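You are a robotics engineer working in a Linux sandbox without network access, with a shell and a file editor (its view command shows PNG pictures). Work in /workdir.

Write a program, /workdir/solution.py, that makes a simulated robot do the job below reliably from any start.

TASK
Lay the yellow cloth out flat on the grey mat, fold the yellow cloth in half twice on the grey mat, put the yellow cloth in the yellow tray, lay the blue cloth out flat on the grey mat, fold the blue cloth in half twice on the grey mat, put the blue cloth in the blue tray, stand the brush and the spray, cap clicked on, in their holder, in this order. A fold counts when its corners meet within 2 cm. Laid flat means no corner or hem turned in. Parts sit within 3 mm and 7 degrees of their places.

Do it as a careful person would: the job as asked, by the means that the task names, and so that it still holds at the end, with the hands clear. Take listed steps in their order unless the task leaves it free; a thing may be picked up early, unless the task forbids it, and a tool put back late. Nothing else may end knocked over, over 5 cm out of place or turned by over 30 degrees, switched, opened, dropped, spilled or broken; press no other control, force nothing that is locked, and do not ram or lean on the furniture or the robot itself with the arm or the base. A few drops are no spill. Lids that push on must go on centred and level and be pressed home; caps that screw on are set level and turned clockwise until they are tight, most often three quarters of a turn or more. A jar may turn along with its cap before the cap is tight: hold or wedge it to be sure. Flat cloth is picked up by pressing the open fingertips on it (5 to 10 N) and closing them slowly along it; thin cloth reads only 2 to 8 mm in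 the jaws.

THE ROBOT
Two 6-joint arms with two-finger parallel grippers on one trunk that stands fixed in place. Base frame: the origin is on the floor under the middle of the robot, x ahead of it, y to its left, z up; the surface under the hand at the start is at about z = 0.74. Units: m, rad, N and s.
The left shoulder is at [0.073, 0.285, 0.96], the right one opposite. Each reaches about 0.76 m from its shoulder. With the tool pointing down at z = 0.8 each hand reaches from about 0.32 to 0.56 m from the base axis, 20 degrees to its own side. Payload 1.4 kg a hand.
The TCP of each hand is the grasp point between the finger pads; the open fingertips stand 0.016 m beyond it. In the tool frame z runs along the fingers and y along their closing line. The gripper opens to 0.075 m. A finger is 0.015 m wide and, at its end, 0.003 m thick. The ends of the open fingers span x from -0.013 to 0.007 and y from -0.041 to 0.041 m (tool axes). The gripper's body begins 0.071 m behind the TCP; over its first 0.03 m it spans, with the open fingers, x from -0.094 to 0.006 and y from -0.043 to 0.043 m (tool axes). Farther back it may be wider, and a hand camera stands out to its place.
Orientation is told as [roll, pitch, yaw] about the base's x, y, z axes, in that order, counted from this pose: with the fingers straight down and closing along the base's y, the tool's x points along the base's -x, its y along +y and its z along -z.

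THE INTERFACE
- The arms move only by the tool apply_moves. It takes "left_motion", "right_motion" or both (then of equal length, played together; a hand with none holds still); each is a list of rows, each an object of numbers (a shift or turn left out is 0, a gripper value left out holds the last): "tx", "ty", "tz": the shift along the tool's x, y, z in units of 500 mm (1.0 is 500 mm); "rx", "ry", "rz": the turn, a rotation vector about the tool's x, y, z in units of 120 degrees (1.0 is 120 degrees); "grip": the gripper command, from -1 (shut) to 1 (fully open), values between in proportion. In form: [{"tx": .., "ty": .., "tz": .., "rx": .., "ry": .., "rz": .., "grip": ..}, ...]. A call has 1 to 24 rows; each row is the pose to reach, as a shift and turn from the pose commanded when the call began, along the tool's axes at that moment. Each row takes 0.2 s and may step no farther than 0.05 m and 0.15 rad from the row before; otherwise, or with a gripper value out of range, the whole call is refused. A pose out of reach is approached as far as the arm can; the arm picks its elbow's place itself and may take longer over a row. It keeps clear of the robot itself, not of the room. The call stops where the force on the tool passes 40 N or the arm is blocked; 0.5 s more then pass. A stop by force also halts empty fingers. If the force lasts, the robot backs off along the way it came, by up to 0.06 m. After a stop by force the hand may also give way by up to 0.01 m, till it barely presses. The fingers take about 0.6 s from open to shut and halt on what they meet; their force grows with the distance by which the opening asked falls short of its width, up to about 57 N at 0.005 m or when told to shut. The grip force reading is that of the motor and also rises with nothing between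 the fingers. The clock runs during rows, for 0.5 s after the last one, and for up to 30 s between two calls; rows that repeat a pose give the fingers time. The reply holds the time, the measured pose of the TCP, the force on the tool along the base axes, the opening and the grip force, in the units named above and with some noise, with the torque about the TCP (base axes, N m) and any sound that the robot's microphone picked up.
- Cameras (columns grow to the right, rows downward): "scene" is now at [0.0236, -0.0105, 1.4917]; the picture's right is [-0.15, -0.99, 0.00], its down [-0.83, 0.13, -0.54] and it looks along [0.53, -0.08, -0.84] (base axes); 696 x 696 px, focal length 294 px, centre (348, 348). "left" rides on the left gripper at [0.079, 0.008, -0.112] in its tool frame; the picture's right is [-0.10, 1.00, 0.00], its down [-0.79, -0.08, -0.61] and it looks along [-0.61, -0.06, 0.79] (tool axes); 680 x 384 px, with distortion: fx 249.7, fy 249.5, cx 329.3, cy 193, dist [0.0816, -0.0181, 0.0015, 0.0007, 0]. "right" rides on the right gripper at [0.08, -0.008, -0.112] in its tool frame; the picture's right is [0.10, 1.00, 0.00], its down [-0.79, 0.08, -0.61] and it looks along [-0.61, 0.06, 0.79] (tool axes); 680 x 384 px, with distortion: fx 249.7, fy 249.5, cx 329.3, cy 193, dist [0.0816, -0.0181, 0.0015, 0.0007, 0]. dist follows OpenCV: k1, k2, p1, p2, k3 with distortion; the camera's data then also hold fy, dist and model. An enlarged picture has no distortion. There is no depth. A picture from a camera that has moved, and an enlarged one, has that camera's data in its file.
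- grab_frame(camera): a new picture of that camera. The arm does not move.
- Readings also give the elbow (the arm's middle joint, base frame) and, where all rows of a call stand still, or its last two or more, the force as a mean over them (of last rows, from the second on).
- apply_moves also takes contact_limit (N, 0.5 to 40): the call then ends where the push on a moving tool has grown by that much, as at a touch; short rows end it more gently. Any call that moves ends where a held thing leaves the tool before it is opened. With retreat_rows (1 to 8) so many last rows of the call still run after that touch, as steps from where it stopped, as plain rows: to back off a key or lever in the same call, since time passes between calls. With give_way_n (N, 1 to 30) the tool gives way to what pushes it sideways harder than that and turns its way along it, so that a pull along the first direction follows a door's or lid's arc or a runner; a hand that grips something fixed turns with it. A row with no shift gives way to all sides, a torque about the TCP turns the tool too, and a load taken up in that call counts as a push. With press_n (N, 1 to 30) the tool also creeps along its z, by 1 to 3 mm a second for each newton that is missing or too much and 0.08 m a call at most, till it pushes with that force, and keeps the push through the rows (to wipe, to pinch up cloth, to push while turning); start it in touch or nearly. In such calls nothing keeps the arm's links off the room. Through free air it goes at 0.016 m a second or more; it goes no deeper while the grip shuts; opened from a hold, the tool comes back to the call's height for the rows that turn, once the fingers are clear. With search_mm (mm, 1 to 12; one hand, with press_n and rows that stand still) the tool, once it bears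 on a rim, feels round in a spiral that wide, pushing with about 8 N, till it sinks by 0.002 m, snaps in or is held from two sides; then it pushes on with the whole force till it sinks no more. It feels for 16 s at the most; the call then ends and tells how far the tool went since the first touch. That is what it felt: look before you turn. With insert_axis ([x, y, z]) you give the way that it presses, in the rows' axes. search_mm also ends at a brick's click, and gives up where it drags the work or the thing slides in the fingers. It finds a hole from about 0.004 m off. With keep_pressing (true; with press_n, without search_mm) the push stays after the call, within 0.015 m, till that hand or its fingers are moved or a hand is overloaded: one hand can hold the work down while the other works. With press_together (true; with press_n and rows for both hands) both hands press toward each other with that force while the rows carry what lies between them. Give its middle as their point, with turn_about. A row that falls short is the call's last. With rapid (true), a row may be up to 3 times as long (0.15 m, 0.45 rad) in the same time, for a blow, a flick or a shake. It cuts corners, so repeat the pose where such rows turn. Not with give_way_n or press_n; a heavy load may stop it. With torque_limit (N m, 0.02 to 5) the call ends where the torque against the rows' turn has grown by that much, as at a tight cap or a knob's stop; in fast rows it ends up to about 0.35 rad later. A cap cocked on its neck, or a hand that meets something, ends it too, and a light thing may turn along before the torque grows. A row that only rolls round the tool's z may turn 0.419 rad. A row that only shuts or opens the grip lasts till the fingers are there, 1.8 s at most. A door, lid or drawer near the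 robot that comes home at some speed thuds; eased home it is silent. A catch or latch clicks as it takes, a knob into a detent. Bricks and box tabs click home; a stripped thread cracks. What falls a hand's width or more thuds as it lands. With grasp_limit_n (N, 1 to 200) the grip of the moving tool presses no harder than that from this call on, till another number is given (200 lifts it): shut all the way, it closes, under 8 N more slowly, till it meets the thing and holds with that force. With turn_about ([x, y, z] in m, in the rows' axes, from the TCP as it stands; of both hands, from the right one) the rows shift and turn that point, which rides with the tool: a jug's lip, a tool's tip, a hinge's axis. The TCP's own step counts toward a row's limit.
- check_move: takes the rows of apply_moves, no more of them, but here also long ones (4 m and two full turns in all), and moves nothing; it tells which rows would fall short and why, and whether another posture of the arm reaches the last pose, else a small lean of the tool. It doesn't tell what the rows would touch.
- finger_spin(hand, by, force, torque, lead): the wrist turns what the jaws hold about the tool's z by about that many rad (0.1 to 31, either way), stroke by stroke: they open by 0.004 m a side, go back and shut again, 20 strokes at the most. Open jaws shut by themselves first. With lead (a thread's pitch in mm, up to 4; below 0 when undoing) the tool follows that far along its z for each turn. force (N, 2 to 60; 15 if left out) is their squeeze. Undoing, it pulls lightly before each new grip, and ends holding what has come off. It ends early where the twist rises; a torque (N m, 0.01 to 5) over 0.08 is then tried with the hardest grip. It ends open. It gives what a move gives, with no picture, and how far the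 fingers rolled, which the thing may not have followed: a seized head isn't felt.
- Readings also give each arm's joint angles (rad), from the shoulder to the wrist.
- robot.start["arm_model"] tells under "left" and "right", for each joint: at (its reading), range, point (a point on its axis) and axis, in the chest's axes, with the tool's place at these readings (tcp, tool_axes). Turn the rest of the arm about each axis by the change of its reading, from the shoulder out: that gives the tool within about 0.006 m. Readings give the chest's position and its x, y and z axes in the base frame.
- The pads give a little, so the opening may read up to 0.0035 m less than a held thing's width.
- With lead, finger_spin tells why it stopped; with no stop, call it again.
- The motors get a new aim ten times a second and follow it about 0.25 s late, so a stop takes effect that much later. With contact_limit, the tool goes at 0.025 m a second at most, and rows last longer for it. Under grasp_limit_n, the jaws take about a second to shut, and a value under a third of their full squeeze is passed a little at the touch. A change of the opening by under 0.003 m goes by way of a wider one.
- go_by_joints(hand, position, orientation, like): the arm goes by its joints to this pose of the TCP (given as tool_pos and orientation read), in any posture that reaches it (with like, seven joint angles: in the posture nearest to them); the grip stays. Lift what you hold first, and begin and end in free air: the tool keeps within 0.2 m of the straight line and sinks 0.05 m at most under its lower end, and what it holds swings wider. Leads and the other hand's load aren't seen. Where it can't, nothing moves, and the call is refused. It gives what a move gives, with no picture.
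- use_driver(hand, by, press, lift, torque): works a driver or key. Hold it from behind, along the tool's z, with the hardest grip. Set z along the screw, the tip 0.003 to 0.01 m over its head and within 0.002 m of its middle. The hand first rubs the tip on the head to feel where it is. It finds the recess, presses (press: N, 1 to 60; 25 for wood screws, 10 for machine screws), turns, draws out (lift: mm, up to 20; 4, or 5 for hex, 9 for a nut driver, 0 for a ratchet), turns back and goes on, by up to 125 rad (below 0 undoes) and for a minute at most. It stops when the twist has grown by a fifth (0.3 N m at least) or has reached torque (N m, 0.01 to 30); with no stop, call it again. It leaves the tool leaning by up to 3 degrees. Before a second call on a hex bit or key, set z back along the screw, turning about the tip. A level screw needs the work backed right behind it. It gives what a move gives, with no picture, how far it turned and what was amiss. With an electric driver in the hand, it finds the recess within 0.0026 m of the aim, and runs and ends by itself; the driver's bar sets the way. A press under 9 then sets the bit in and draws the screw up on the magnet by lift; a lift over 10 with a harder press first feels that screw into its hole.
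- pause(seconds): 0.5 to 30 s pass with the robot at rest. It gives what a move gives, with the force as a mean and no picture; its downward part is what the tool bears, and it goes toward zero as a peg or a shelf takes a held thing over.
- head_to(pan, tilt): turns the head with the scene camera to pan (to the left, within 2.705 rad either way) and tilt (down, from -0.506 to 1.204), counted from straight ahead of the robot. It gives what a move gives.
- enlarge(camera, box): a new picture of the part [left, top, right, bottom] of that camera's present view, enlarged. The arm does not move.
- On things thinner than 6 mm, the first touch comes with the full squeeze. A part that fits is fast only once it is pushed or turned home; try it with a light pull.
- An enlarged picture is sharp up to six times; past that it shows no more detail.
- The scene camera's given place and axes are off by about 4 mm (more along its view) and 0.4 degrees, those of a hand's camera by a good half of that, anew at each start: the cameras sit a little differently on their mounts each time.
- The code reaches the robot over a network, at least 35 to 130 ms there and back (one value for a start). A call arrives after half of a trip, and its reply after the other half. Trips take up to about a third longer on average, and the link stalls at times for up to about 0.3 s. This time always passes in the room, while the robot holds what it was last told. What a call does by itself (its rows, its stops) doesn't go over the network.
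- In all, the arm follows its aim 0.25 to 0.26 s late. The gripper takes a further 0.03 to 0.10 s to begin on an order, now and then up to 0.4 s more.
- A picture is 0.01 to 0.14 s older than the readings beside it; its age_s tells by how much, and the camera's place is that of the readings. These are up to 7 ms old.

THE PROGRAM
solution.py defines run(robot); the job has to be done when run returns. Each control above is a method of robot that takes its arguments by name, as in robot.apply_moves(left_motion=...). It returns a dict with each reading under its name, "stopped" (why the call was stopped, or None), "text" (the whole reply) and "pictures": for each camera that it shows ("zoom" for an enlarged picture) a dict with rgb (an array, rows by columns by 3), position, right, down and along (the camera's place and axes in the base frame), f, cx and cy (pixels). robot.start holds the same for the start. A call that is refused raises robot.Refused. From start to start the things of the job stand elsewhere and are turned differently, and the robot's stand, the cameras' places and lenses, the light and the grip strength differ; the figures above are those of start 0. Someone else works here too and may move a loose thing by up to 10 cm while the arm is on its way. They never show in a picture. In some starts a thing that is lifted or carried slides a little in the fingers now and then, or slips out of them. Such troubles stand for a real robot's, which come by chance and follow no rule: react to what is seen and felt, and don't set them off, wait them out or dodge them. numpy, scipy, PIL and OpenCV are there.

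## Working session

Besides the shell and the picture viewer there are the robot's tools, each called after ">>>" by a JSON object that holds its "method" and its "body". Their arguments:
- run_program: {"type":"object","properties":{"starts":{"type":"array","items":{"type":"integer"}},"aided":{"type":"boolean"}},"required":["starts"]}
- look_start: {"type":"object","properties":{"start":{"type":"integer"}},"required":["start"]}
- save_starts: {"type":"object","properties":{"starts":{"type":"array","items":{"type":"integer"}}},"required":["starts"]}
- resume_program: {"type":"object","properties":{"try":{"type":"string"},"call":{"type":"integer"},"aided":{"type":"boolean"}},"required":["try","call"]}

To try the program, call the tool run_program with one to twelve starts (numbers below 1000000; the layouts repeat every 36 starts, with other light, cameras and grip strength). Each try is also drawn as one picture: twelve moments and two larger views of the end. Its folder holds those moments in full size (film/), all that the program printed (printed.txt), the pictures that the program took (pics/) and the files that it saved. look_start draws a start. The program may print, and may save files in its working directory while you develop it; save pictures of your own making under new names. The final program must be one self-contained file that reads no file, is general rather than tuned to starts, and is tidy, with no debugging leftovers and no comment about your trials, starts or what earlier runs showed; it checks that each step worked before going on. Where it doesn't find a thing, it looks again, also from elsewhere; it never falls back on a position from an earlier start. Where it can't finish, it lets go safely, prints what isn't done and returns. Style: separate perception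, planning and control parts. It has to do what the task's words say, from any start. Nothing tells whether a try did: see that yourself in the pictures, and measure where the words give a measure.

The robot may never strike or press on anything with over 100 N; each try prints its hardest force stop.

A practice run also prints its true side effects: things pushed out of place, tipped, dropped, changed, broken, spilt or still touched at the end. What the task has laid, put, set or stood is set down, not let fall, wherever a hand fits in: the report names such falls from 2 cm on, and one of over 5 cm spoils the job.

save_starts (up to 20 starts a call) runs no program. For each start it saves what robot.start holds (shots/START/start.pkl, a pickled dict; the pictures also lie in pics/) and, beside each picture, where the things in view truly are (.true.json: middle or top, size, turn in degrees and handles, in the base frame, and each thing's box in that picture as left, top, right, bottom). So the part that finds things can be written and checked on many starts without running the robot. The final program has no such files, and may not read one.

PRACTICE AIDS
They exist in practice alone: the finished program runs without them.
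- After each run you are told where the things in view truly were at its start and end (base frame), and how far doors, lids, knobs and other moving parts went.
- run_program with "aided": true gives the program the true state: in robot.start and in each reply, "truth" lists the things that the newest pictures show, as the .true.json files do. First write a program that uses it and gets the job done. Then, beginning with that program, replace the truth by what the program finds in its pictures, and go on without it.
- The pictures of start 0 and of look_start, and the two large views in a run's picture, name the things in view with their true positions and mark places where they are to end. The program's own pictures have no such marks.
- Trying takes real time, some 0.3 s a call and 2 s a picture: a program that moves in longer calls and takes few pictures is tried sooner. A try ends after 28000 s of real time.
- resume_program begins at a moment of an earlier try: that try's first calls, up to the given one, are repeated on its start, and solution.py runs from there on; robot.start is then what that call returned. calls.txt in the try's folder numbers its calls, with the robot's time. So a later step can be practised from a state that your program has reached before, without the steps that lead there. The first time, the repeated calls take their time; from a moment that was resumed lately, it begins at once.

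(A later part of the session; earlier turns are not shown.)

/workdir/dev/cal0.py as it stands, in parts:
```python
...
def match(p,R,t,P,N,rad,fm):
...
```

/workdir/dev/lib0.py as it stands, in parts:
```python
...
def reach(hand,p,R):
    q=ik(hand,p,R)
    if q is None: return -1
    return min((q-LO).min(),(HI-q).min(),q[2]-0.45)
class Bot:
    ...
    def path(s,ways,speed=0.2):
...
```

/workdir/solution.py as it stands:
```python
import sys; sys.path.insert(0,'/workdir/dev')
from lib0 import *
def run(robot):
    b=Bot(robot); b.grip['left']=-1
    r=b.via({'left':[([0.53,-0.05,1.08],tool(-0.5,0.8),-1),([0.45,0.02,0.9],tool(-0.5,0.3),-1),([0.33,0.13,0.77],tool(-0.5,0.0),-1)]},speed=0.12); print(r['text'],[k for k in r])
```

```bash
mkdir -p /workdir/src; cd /workdir; cat > src/00_head.py <<'E'
"""Fold two cloths into their trays, then stand the brush and the capped spray in their holder.

Parts: geometry and models, perception, planning, control, and the job itself.
Lengths are in metres, in a frame in which the mat lies level at TABLE.
"""
import itertools
from dataclasses import dataclass

import cv2
import numpy as np
from scipy import ndimage
from scipy.optimize import least_squares
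from scipy.spatial.transform import Rotation

HANDS = ("left", "right")
SIDE = {"left": 1.0, "right": -1.0}
TABLE = 0.74
MAT_HALF = 0.17
UP = np.array([0.0, 0.0, 1.0])


class Failed(Exception):
    """A step did not work and has no further remedy."""

E
cat > src/10_geometry.py <<'E'

# ----------------------------------------------------------------------------
# Geometry and models
# ----------------------------------------------------------------------------

POINTING_DOWN = np.diag([-1.0, 1.0, -1.0])
TIP = np.array([0.0, 0.0, 0.016])
FULL_OPENING = 0.075


def rot(vector):
    return cv2.Rodrigues(np.asarray(vector, float))[0]


def rot_vector(matrix):
    return Rotation.from_matrix(matrix).as_rotvec()


def unit(vector):
    vector = np.asarray(vector, float)
    return vector / max(np.linalg.norm(vector), 1e-12)


def norm(vector):
    return float(np.linalg.norm(vector))


def heading(vector):
    return float(np.arctan2(vector[1], vector[0]))


def along(angle):
    return np.array([np.cos(angle), np.sin(angle)])


def left_of(vector):
    return np.array([-vector[1], vector[0]])


def wrap(angle, period=2 * np.pi):
    return (angle + period / 2) % period - period / 2


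def at(xy, height=0.0):
    """The point that lies so high above the table."""
    return np.array([xy[0], xy[1], TABLE + height])


def tool_axes(yaw, lean=0.0):
    """Fingers down, leaning forward along yaw, with a level closing line."""
    return rot([0, 0, yaw]) @ rot([0, -lean, 0]) @ POINTING_DOWN


@dataclass
class Pose:
    p: np.ndarray
    R: np.ndarray

    def moved(self, shift):
        return Pose(self.p + shift, self.R)

    def towards(self, other, share):
        turn = rot_vector(self.R.T @ other.R)
        return Pose(self.p + share * (other.p - self.p), self.R @ rot(share * turn))

    @property
    def tip(self):
        return self.p + self.R @ TIP


def tip_pose(point, axes):
    """The tool pose that has the fingertips at this point."""
    return Pose(np.asarray(point, float) - axes @ TIP, axes)


class Arm:
    """Kinematics of one arm, and the errors between its readings and its true pose."""

    UPPER, FORE, DROP = 0.264, np.array([0.245, 0.0, 0.06]), 0.074
    WRIST_TO_TCP = np.array([0.044, 0.0, 0.1664])
    LOW = np.array([-2.583, -1.535, 0.55, -1.535, 0.035, -2.059])
    HIGH = np.array([3.019, 2.059, 3.054, 1.535, 3.106, 2.059])

    def __init__(self, hand):
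        self.side = SIDE[hand]
        self.base = np.array([0.06, 0.3 * self.side, 0.96])
        self.errors = np.zeros(18)  # joints, base turn, base shift, camera turn, camera shift

    def chain(self, q):
        """Tool pose and the joints' places for these joint angles."""
        R = rot([0, 0, -self.side * q[0]])
        shoulder = self.base + R @ [0.02, 0, 0]
        R = R @ rot([0, q[1], 0])
        elbow = shoulder + R @ [0, 0, self.UPPER]
        R = R @ rot([0, q[2] - np.pi / 2, 0])
        forearm_end = elbow + R @ self.FORE
        R = R @ rot([0, q[3] - np.pi / 2, 0])
        wrist = forearm_end + R @ [0, 0, -self.DROP]
        R = R @ rot([self.side * (q[4] - np.pi / 2), 0, 0]) @ rot([0, 0, self.side * q[5]]) @ POINTING_DOWN
        return Pose(wrist + R @ self.WRIST_TO_TCP, R), np.array([shoulder, elbow, forearm_end, wrist])

    def joints(self, pose):
        """Joint angles for a pose, or None beyond the arm's length."""
        wrist = pose.p - pose.R @ self.WRIST_TO_TCP - self.base
        azimuth = heading(wrist)
        M = rot([0, 0, -azimuth]) @ pose.R @ POINTING_DOWN
        pitch, sway, roll = np.arctan2(M[0, 2], M[2, 2]), -np.arcsin(M[1, 2]), np.arctan2(M[1, 0], M[1, 1])
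        r = norm(wrist[:2]) - 0.02 + self.DROP * np.sin(pitch)
        z = wrist[2] + self.DROP * np.cos(pitch)
        upper, fore, span = self.UPPER, norm(self.FORE), np.hypot(r, z)
        cosine = (upper ** 2 + fore ** 2 - span ** 2) / (2 * upper * fore)
        if abs(cosine) >= 1:
            return None
        q2 = np.pi / 2 - np.arctan2(z, r) - np.arccos((upper ** 2 + span ** 2 - fore ** 2) / (2 * upper * span))
        q3 = np.pi - np.arccos(cosine) + np.arctan2(self.FORE[2], self.FORE[0])
        return np.array([-self.side * azimuth, q2, q3, pitch - q2 - q3 + np.pi,
                         np.pi / 2 + self.side * sway, self.side * roll])

    def margin(self, pose):
        """How far (rad) the nearest joint is from its end; negative out of reach."""
        q = self.joints(pose)
        return -1.0 if q is None else float(min((q - self.LOW).min(), (self.HIGH - q).min()))

    def true_pose(self, reading, errors=None):
        errors = self.errors if errors is None else errors
        q = self.joints(reading)
        pose = reading if q is None else self.chain(q + errors[:6])[0]
        turn = rot(errors[6:9])
        return Pose(self.base + errors[9:12] + turn @ (pose.p - self.base), turn @ pose.R)

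    def reading_for(self, pose):
        """The reading at which the tool truly has this pose."""
        turn = rot(self.errors[6:9]).T
        pose = Pose(self.base + turn @ (pose.p - self.base - self.errors[9:12]), turn @ pose.R)
        q = self.joints(pose)
        return pose if q is None else self.chain(q - self.errors[:6])[0]

    def true_camera(self, reading, camera, errors=None):
        """The hand camera's true pose, from the tool's reading and the camera's told pose."""
        errors = self.errors if errors is None else errors
        tool = self.true_pose(reading, errors)
        place = reading.R.T @ (camera.p - reading.p) + errors[15:18]
        return Pose(tool.p + tool.R @ place, tool.R @ rot(errors[12:15]) @ reading.R.T @ camera.R)


class View:
    """A picture with its camera."""

    def __init__(self, picture):
        self.rgb = np.asarray(picture["rgb"])
        self.told = Pose(np.array(picture["position"], float),
                         Rotation.from_matrix(np.stack([picture[k] for k in ("right", "down", "along")], 1)).as_matrix())
        self.pose = self.told
        self.focal = np.array([picture["f"], picture.get("fy", picture["f"])], float)
        self.centre = np.array([picture["cx"], picture["cy"]], float)
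        self.dist = np.array(picture.get("dist", np.zeros(5)), float)

    def project(self, points, pose=None):
        pose = pose or self.pose
        local = (np.asarray(points, float) - pose.p) @ pose.R
        depth = np.maximum(local[..., 2], 1e-3)
        x, y = local[..., 0] / depth, local[..., 1] / depth
        if self.dist.any():
            k1, k2, p1, p2 = self.dist[:4]
            r2 = np.minimum(x * x + y * y, 3.0)
            gain = 1 + k1 * r2 + k2 * r2 * r2
            x, y = (x * gain + 2 * p1 * x * y + p2 * (r2 + 2 * x * x),
                    y * gain + 2 * p2 * x * y + p1 * (r2 + 2 * y * y))
        return np.stack([x, y], -1) * self.focal + self.centre

    def rays(self, pixels):
        flat = (np.asarray(pixels, float).reshape(-1, 1, 2) - self.centre) / self.focal
        flat = cv2.undistortPoints(flat, np.eye(3), self.dist).reshape(-1, 2)
        return (np.c_[flat, np.ones(len(flat))] @ self.pose.R.T).reshape(np.shape(pixels)[:-1] + (3,))

    def on_level(self, pixels, height=0.0):
        """Where these pixels' rays meet the level so high above the table."""
        rays = self.rays(pixels)
        return self.pose.p + rays * ((TABLE + height - self.pose.p[2]) / rays[..., 2:])

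    def sample(self, image, points):
        pixels = self.project(points).astype(np.float32)
        return cv2.remap(image, pixels[..., 0], pixels[..., 1], cv2.INTER_LINEAR)


class Grid:
    """A raster over the table, seen from above with the far side at the top."""

    def __init__(self, middle, half, step):
        self.step = step
        self.shape = tuple(int(round(2 * h / step)) + 1 for h in np.broadcast_to(half, 2))
        self.origin = np.asarray(middle, float)[:2] + (np.array(self.shape) - 1) / 2 * step

    def place(self, pixels):
        return self.origin - np.asarray(pixels, float)[..., ::-1] * self.step

    def pixel(self, places):
        return ((self.origin - np.asarray(places, float)[..., :2]) / self.step)[..., ::-1]

    def points(self, height=0.0):
        rows, columns = np.indices(self.shape)
        return np.dstack([self.place(np.dstack([columns, rows])), np.full(self.shape, TABLE + height)])

    def look_up(self, image, places):
        pixels = self.pixel(places)
        return ndimage.map_coordinates(image.astype(np.float32), [pixels[..., 1], pixels[..., 0]], order=1)

E
cat > src/20_calib.py <<'E'

# ----------------------------------------------------------------------------
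# Perception: the mat, and the cameras' and arms' errors measured against it
# ----------------------------------------------------------------------------

SQUARE = np.array([[-1.0, -1.0], [1.0, -1.0], [1.0, 1.0], [-1.0, 1.0]])


@dataclass
class Mat:
    middle: np.ndarray
    yaw: float

    def place(self, offsets):
        return self.middle + np.asarray(offsets, float) @ rot([0, 0, self.yaw])[:2, :2].T

    def offset(self, places):
        return (np.asarray(places, float) - self.middle) @ rot([0, 0, self.yaw])[:2, :2]

    def outline(self, count=60):
        """Points along the four edges, and their outward normals."""
        corners = self.place(SQUARE * MAT_HALF)
        points, normals = [], []
        for a, b in zip(corners, np.roll(corners, -1, 0)):
            points += [at(a + share * (b - a)) for share in np.linspace(0.02, 0.98, count)]
            normals += [np.r_[-left_of(unit(b - a)), 0.0]] * count
        return np.array(points), np.array(normals)


def brightness(rgb):
    return rgb.astype(np.float32).mean(-1)


def saturation(rgb):
    high = rgb.max(-1).astype(np.float32)
    return (high - rgb.min(-1)) / (high + 1)


def find_mat(view):
    """The grey square within a bright rim of table, or None."""
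    grid = Grid([0.5, 0.0], [0.45, 0.6], 0.004)
    top = view.sample(view.rgb, grid.points())
    light, plain = np.log(brightness(top) + 5), (saturation(top) < 0.33).astype(np.float32)
    size = int(round(2 * MAT_HALF / grid.step))

    def mean(image, width):
        return ndimage.uniform_filter(image, width, mode="nearest")

    inside = mean(light, size - 3)
    rim = (mean(light, size + 9) * (size + 9) ** 2 - mean(light, size + 1) * (size + 1) ** 2) / (16 * size + 80)
    spread = np.sqrt(np.maximum(mean(light ** 2, size - 3) - inside ** 2, 0))
    score = (rim - inside - spread) * mean(plain, size - 3)
    row, column = np.unravel_index(score.argmax(), score.shape)
    return Mat(grid.place([column, row]), 0.0) if score.max() > 0.15 else None


def match_mat_edges(view, pose, points, normals, radius, hidden):
    """For each outline point, the nearest step from grey mat to bright table."""
    pixels = view.project(points, pose)
    tangent = view.project(points + 0.002 * np.cross(normals, UP), pose) - pixels
    across = tangent[:, ::-1] * [1, -1] / (np.linalg.norm(tangent, axis=1, keepdims=True) + 1e-9)
    across *= np.sign(((view.project(points + 0.002 * normals, pose) - pixels) * across).sum(1))[:, None]
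    steps = np.arange(-radius - 3, radius + 3.1, 0.5)
    line = np.moveaxis(pixels[:, None] + steps[None, :, None] * across[:, None], -1, 0)[::-1]
    light = ndimage.map_coordinates(brightness(view.rgb), line, order=1, cval=np.nan)
    tint = ndimage.map_coordinates(np.maximum(saturation(view.rgb), hidden), line, order=1, cval=1.0)
    contrast = np.nan_to_num((light[:, 10:] - light[:, :-10]) / (light[:, 10:] + light[:, :-10] + 1))
    fitting = (contrast > 0.15) & (tint[:, 10:] < 0.3) & (tint[:, :-10] < 0.35) & (light[:, :-10] > 30)
    slope = np.nan_to_num(light[:, 6:-4] - light[:, 4:-6]) * fitting
    peak = slope.max(1, keepdims=True)
    near = abs(np.arange(slope.shape[1]) - slope.argmax(1)[:, None]) < 5
    weight = np.clip(slope - 0.3 * peak, 0, None) * near + 1e-12
    shift = (weight * steps[5:-5]).sum(1) / weight.sum(1)
    found = (peak[:, 0] > 6) & ((points - pose.p) @ pose.R[:, 2] > 0.05)
    return points[found], (pixels + shift[:, None] * across)[found], across[found]


def fit_camera_to_mat(view, mat, radii, hidden=0.0):
    """The camera's pose by the mat's edges and how sure it is (information matrix), or None."""
    outline = mat.outline()
    change = np.zeros(6)

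    def pose(x):
        return Pose(view.pose.p + x[3:], rot(x[:3]) @ view.pose.R)

    for radius in radii:
        points, pixels, across = match_mat_edges(view, pose(change), *outline, radius, hidden)
        if len(points) < 60:
            return None

        def residuals(x):
            gaps = ((view.project(points, pose(x)) - pixels) * across).sum(1)
            return np.r_[gaps, x[:3] / 0.12, x[3:] / 0.03]

        fit = least_squares(residuals, change, loss="soft_l1" if radius > 10 else "cauchy",
                            f_scale=max(0.5, radius / 10))
        change = fit.x
    if (abs(fit.fun[:-6]) < 0.6).sum() < max(60, 0.7 * len(points)):
        return None
    return pose(change), fit.jac.T @ fit.jac / 0.3 ** 2


def gripper_shadow(view):
    """Where the open gripper stands in its own camera's picture."""
    hull = np.array([[262, 155], [278, 155], [282, 270], [388, 270], [388, 145], [412, 145], [565, 280],
                     [565, 384], [115, 384], [115, 280]])
    return cv2.fillPoly(np.zeros(view.rgb.shape[:2], np.float32), [hull], 1.0)


@dataclass
class Sighting:
    """One picture of the mat from a hand: what was read and what was measured."""
    reading: Pose
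    told: Pose
    seen: Pose
    information: np.ndarray


def fit_arm_errors(arm, sightings, fingertips=None):
    """The arm's errors that best explain the sightings, and the fingertips' places in a picture."""
    prior = np.repeat([0.03, 0.012, 0.01, 0.004, 0.0025], [6, 3, 3, 3, 3])
    play = np.diag(np.repeat([0.002, 0.0006], 3) ** 2)
    weights = [np.linalg.cholesky(np.linalg.inv(np.linalg.inv(s.information) + play)).T for s in sightings]

    def residuals(errors):
        gaps = [errors / prior]
        for sighting, weight in zip(sightings, weights):
            camera = arm.true_camera(sighting.reading, sighting.told, errors)
            gaps.append(weight @ np.r_[rot_vector(sighting.seen.R @ camera.R.T), sighting.seen.p - camera.p])
        if fingertips:
            gaps.append(fingertips(errors))
        return np.concatenate(gaps)

    return least_squares(residuals, arm.errors, x_scale=prior, loss="soft_l1", f_scale=2.0).x

E
cat > src/50_control.py <<'E'

# ----------------------------------------------------------------------------
# Control: moves, cameras and touches
# ----------------------------------------------------------------------------

ROW_TIME, MAX_ROWS = 0.2, 24


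def grip_value(opening):
    return float(np.clip(2 * opening / FULL_OPENING - 1, -1, 1))


class Motion:
    """Moves the hands between true poses, keeping track of what is commanded."""

    def __init__(self, robot):
        self.robot = robot
        self.reply = robot.start
        self.arms = {hand: Arm(hand) for hand in HANDS}
        self.command = {hand: self.reading(hand) for hand in HANDS}
        self.opening = {hand: FULL_OPENING if self.width(hand) > 0.07 else self.width(hand) for hand in HANDS}

    def call(self, name, **arguments):
        reply = getattr(self.robot, name)(**arguments)
        if "left_tool_pos" in reply:
            self.reply = reply
        return reply

    def reading(self, hand):
        turn = Rotation.from_euler("xyz", self.reply[hand + "_orientation"]).as_matrix()
        return Pose(np.array(self.reply[hand + "_tool_pos"], float), turn @ POINTING_DOWN)

    def pose(self, hand):
        return self.arms[hand].true_pose(self.reading(hand))

    def width(self, hand):
        return self.reply[hand + "_gripper_width"]

    def force(self, hand):
        return np.array(self.reply[hand + "_force"], float)

    def _rows(self, hand, steps):
        start, rows = self.command[hand], []
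        for pose, opening in steps:
            shift = start.R.T @ (pose.p - start.p) / 0.5
            turn = rot_vector(start.R.T @ pose.R) / np.radians(120)
            values = map(float, (*shift, *turn, grip_value(opening)))
            rows.append(dict(zip(("tx", "ty", "tz", "rx", "ry", "rz", "grip"), values)))
        return rows

    def play(self, steps, **options):
        """Run rows of (commanded pose, opening) per hand. Returns why they ended early, or None."""
        count = max(map(len, steps.values()))
        steps = {hand: rows + rows[-1:] * (count - len(rows)) for hand, rows in steps.items()}
        for first in range(0, count, MAX_ROWS):
            part = {hand: rows[first:first + MAX_ROWS] for hand, rows in steps.items()}
            reply = self.call("apply_moves", **{hand + "_motion": self._rows(hand, rows)
                                                for hand, rows in part.items()}, **options)
            cut = reply["stopped"] or next((key for key in reply if "out of reach" in key), None)
            for hand, rows in part.items():
                self.command[hand], self.opening[hand] = rows[-1]
                if cut or "press_n" in options:
                    self.command[hand] = self.reading(hand)
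            if cut:
                return cut
        return None

    def steps(self, ways, speed, openings=None):
        """Rows through the true poses in ways, all hands passing theirs together."""
        rows = {hand: [] for hand in ways}
        last = dict(self.command)
        for poses in zip(*ways.values()):
            goal = {hand: self.arms[hand].reading_for(pose) for hand, pose in zip(ways, poses)}
            count = max(max(norm(goal[hand].p - last[hand].p) / (speed * ROW_TIME),
                            norm(rot_vector(last[hand].R.T @ goal[hand].R)) / 0.14) for hand in ways)
            count = max(1, int(np.ceil(count)))
            for hand in ways:
                opening = (openings or {}).get(hand, self.opening[hand])
                rows[hand] += [(last[hand].towards(goal[hand], (k + 1) / count), opening) for k in range(count)]
            last.update(goal)
        return rows

    def move(self, ways, speed=0.22, openings=None, **options):
        return self.play(self.steps(ways, speed, openings), **options)

    def settle(self, goals, reach=0.0015, turn=0.006, tries=4):
        """Push the commands on until the hands, which trail them, stand at these true poses."""
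        goals = {hand: self.arms[hand].reading_for(pose) for hand, pose in goals.items()}
        for _ in range(tries):
            steps = {}
            for hand, goal in goals.items():
                now, command = self.reading(hand), self.command[hand]
                shift, twist = goal.p - now.p, rot_vector(goal.R @ now.R.T)
                if norm(shift) > reach or norm(twist) > turn:
                    shift, twist = np.clip(shift, -0.02, 0.02), np.clip(twist, -0.06, 0.06)
                    steps[hand] = [(Pose(command.p + shift, rot(twist) @ command.R), self.opening[hand])]
            if not steps:
                return None
            cut = self.play(steps)
            if cut:
                return cut
        return None

    def grip(self, openings, rows=1, **options):
        """Take the jaws to these openings evenly, with the hands standing still."""
        return self.play({hand: [(self.command[hand], self.opening[hand] + (goal - self.opening[hand]) * (k + 1) / rows)
                                 for k in range(rows)] for hand, goal in openings.items()}, **options)


class Cameras:
    """Takes pictures and gives them their cameras' true poses."""

    def __init__(self, motion):
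        self.motion = motion
        self.correction = Pose(np.zeros(3), np.eye(3))
        self.wide = {}

    def _take(self, camera, name, **arguments):
        reply = self.motion.call(name, camera=camera, **arguments)
        view = View(next(iter(reply["pictures"].values())))
        if camera == "scene":
            view.pose = Pose(view.told.p + self.correction.p, self.correction.R @ view.told.R)
        else:
            view.pose = self.motion.arms[camera].true_camera(self.motion.reading(camera), view.told)
        return view

    def whole(self, camera):
        self.wide[camera] = self._take(camera, "grab_frame")
        return self.wide[camera]

    def enlarged(self, camera, box):
        return self._take(camera, "enlarge", box=[int(round(v)) for v in box])

    def scene(self, places, border=0.0, height=0.0):
        """An enlarged scene picture that holds these places on the table."""
        wide = self.wide["scene"]
        corners = [at(place + border * corner, z) for place in np.atleast_2d(places)
                   for corner in SQUARE for z in (0.0, height)]
        pixels = wide.project(corners)
        size = len(wide.rgb)
        half = float(np.clip(np.ptp(pixels, axis=0).max() / 2, size / 12, size / 2))
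        middle = np.clip((pixels.min(0) + pixels.max(0)) / 2, half, size - half)
        return self.enlarged("scene", [*(middle - half), *(middle + half)])

E
cat > src/60_setup.py <<'E'

def parking_pose(hand):
    return Pose(np.array([0.33, 0.27 if hand == "left" else -0.34, 1.14]), tool_axes(0.0, 0.75))


def sighting_poses(arm, mat):
    """Hand poses of varied posture from which the camera sees most of the mat."""
    wishes = [(-0.16, 0.08, 0.20, 0.1, 0.15), (-0.08, 0.07, 0.15, 1.3, 0.15), (-0.05, 0.10, 0.13, 0.7, 0.45),
              (-0.14, -0.04, 0.16, 0.0, 0.35), (-0.02, 0.00, 0.13, 1.0, 0.10), (-0.12, 0.02, 0.21, 0.6, 0.20),
              (-0.10, 0.13, 0.14, 0.9, 0.05)]
    poses = []
    for x, y, height, yaw, lean in wishes:
        point = at(mat.place([x, y * arm.side]), height)
        point[0] = max(point[0], 0.26)
        options = (Pose(point, tool_axes(-arm.side * yaw, lean + more)) for more in np.arange(0, 0.5, 0.05))
        poses += list(itertools.islice((pose for pose in options if arm.margin(pose) > 0.15), 1))
    return poses


def set_up(motion, cameras):
    """Clear the view, find the mat and calibrate the scene camera and both arms against it."""
    motion.move({hand: [parking_pose(hand)] for hand in HANDS}, openings=dict.fromkeys(HANDS, FULL_OPENING))
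    for pan, tilt in ((-0.1, 1.0), (0.1, 0.9), (-0.3, 0.9)):
        motion.call("head_to", pan=pan, tilt=tilt)
        mat = find_mat(cameras.whole("scene"))
        view = mat and cameras.scene(mat.middle, MAT_HALF + 0.04)
        fit = mat and fit_camera_to_mat(view, mat, (25, 12, 5, 3))
        if fit:
            break
    else:
        raise Failed("the mat was not found")
    cameras.correction = Pose(fit[0].p - view.told.p, fit[0].R @ view.told.R.T)
    cameras.wide["scene"].pose = fit[0]
    for hand in HANDS:
        arm, sightings = motion.arms[hand], []
        for pose in sighting_poses(arm, mat):
            motion.move({hand: [pose]})
            view = cameras.whole(hand)
            fit = fit_camera_to_mat(view, mat, (32, 15, 6, 3), gripper_shadow(view))
            if fit:
                sightings.append(Sighting(motion.reading(hand), view.told, *fit))
                DBG(hand, 'pred err', np.degrees(rot_vector(fit[0].R @ view.pose.R.T)).round(2), ((fit[0].p - view.pose.p) * 1e3).round(1), (np.sqrt(np.diag(np.linalg.inv(fit[1])))[3:].max() * 1e3).round(1))
                arm.errors = fit_arm_errors(arm, sightings)
        if len(sightings) < 3:
            raise Failed(f"the {hand} camera does not see the mat")
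        motion.move({hand: [parking_pose(hand)]})
    return mat

E
cat > dev/dbg.py <<'E'

import pickle as _pk, time as _time, os as _os
np.set_printoptions(precision=4, suppress=True, linewidth=200)
_T0 = _time.time()
def DBG(*a):
    with open('log.txt', 'a') as f: print(*a, file=f)
_N = [0]
def SAVE(name, obj):
    _N[0] += 1
    if isinstance(obj, np.ndarray):
        cv2.imwrite(f'd{_N[0]:03d}_{name}.jpg', obj[..., ::-1] if obj.ndim == 3 else obj, [1, 92])
    else:
        d = {k: ((v.p, v.R) if isinstance(v, Pose) else v) for k, v in obj.__dict__.items()}
        _pk.dump(d, open(f'd{_N[0]:03d}_{name}.pk', 'wb'))
def LOAD(f):
    v = View.__new__(View); d = _pk.load(open(f, 'rb'))
    v.__dict__.update({k: (Pose(*x) if isinstance(x, tuple) else x) for k, x in d.items()}); return v
_call = Motion.call
_CALLS = [0]
def _logged(self, name, **k):
    r = _call(self, name, **k); _CALLS[0] += 1
    cut = r.get('stopped') or next((key + ' ' + str(r[key]) for key in r if 'out of reach' in key), None)
    extra = [l for l in r['text'].split('\n') if ('sound' in l or 'leant' in l or 'heard' in l)]
    if cut or extra: DBG('   !', _CALLS[0], name, cut, extra)
    if 'truth' in r: self.truth = {**getattr(self, 'truth', {}), **{t['name']: t for t in r['truth']}}
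    return r
Motion.call = _logged
def NOW(m): return f"[#{_CALLS[0]} t={m.reply['time_s']} real={_time.time()-_T0:.0f}]"
E
cat > build.py <<'E'
"""build.py [experiment.py] | build.py final : concatenates src/ into solution.py (and dev/S.py for offline use)."""
import glob,sys,re
src=''.join(open(f).read() for f in sorted(glob.glob('/workdir/src/*.py')))
dbg=open('/workdir/dev/dbg.py').read()
open('/workdir/dev/S.py','w').write(src+dbg)
if len(sys.argv)>1 and sys.argv[1]=='final':
    out=''.join(l for l in src.splitlines(True) if not re.match(r'\s*(DBG|SAVE)\(',l) and '#DEV' not in l).rstrip()+'\n'
else:
    out=src+dbg+(open(sys.argv[1]).read() if len(sys.argv)>1 else '')
compile(out,'solution.py','exec')
open('/workdir/solution.py','w').write(out)
E
cat > dev/mont.py <<'E'
import sys,pickle
from PIL import Image, ImageDraw
def load(f):
    if f.endswith('.pkl'): return Image.fromarray(pickle.load(open(f,'rb'))['pic']['rgb'])
    if f.endswith('.pk'): return Image.fromarray(pickle.load(open(f,'rb'))['rgb'])
    return Image.open(f).convert('RGB')
out,cols,w=sys.argv[1],int(sys.argv[2]),int(sys.argv[3]); fs=sys.argv[4:]
ims=[load(f) for f in fs]
ims=[i.resize((w,int(i.size[1]*w/i.size[0])),Image.LANCZOS) for i in ims]
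h=max(i.size[1] for i in ims)
W=Image.new('RGB',(cols*w,h*((len(ims)+cols-1)//cols)))
for k,i in enumerate(ims):
    ImageDraw.Draw(i).text((3,3),'/'.join(fs[k].split('/')[-2:]).replace('start','').rsplit('.',1)[0][-40:],fill=(255,0,255))
    W.paste(i,((k%cols)*w,(k//cols)*h))
W.save(out)
E
cat > dev/e1.py <<'E'
def run(robot):
    m=Motion(robot); c=Cameras(m); mat=set_up(m,c); DBG(mat,NOW(m))
    for h in HANDS:
        DBG(h,np.degrees(m.arms[h].errors[:9]).round(2),(m.arms[h].errors[9:12]*1e3).round(1),np.degrees(m.arms[h].errors[12:15]).round(2),(m.arms[h].errors[15:]*1e3).round(1))
        v=c.enlarged(h,[250,120,420,216]); v.reading=m.reading(h); v.width=m.width(h); v.errors=m.arms[h].errors; SAVE('tips_'+h,v)
    SAVE('yellow',c.scene(mat.place([[-0.22,0.12],[0.25,0.46]])))
    SAVE('blue',c.scene(mat.place([[-0.22,-0.12],[0.25,-0.46]])))
    SAVE('items',c.scene(mat.place([[-0.22,-0.25],[0.15,-0.65]]),0,0.1))
    SAVE('wide',c.wide['scene'])
    pickle_mat=open('mat.txt','w').write(repr(list(map(float,mat.middle))))
E
python3 build.py dev/e1.py && python3 -c "
import sys; sys.path.insert(0,'dev')
from S import *
import json
for s in range(0,36):
    st=_pk.load(open(f'shots/{s}/start.pkl','rb')) if 0 else __import__('pickle').load(open(f'shots/{s}/start.pkl','rb'))
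    t=[t for t in json.load(open(f'shots/{s}/pics/000_scene.true.json'))['things'] if t['name']=='grey mat'][0]['top']
    mat=Mat(np.array(t[:2]),0.); out=[]
    for h in HANDS:
        a=Arm(h); ps=[Motion.reading(type('x',(),{'reply':st}),h),parking_pose(h)]+sighting_poses(a,mat)+[parking_pose(h)]
        out.append((len(ps)-3,round(min(a.margin(p.towards(q,u)) for p,q in zip(ps,ps[1:]) for u in np.linspace(0,1,11)),2)))
    print(s,out,end=' ')
"
```

```text
0 [(7, 0.18), (7, 0.14)] 1 [(7, 0.22), (7, 0.11)] 2 [(7, 0.16), (6, 0.22)] 3 [(7, 0.21), (7, 0.15)] 4 [(7, 0.2), (7, 0.1)] 5 [(7, 0.15), (7, 0.03)] 6 [(7, 0.2), (7, 0.22)] 7 [(7, 0.2), (7, 0.07)] 8 [(7, 0.24), (7, 0.23)] 9 [(7, 0.23), (7, 0.23)] 10 [(7, 0.26), (6, 0.15)] 11 [(7, 0.26), (7, 0.17)] 12 [(7, 0.24), (7, 0.16)] 13 [(7, 0.15), (6, 0.18)] 14 [(7, 0.17), (7, 0.07)] 15 [(7, 0.16), (5, 0.17)] 16 [(7, 0.26), (7, 0.13)] 17 [(7, 0.23), (7, 0.18)] 18 [(7, 0.24), (7, 0.26)] 19 [(7, 0.12), (7, 0.05)] 20 [(7, 0.23), (7, 0.27)] 21 [(7, 0.09), (7, 0.17)] 22 [(7, 0.18), (7, 0.11)] 23 [(7, 0.23), (7, 0.22)] 24 [(7, 0.23), (7, 0.06)] 25 [(7, 0.22), (7, 0.12)] 26 [(7, 0.12), (7, 0.14)] 27 [(7, 0.16), (6, 0.11)] 28 [(7, 0.25), (7, 0.17)] 29 [(7, 0.22), (7, 0.22)] 30 [(7, 0.11), (7, 0.22)] 31 [(7, 0.09), (5, 0.03)] 32 [(7, 0.2), (7, 0.22)] 33 [(7, 0.24), (7, 0.16)] 34 [(7, 0.23), (7, 0.23)] 35 [(7, 0.25), (7, 0.09)] 
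```

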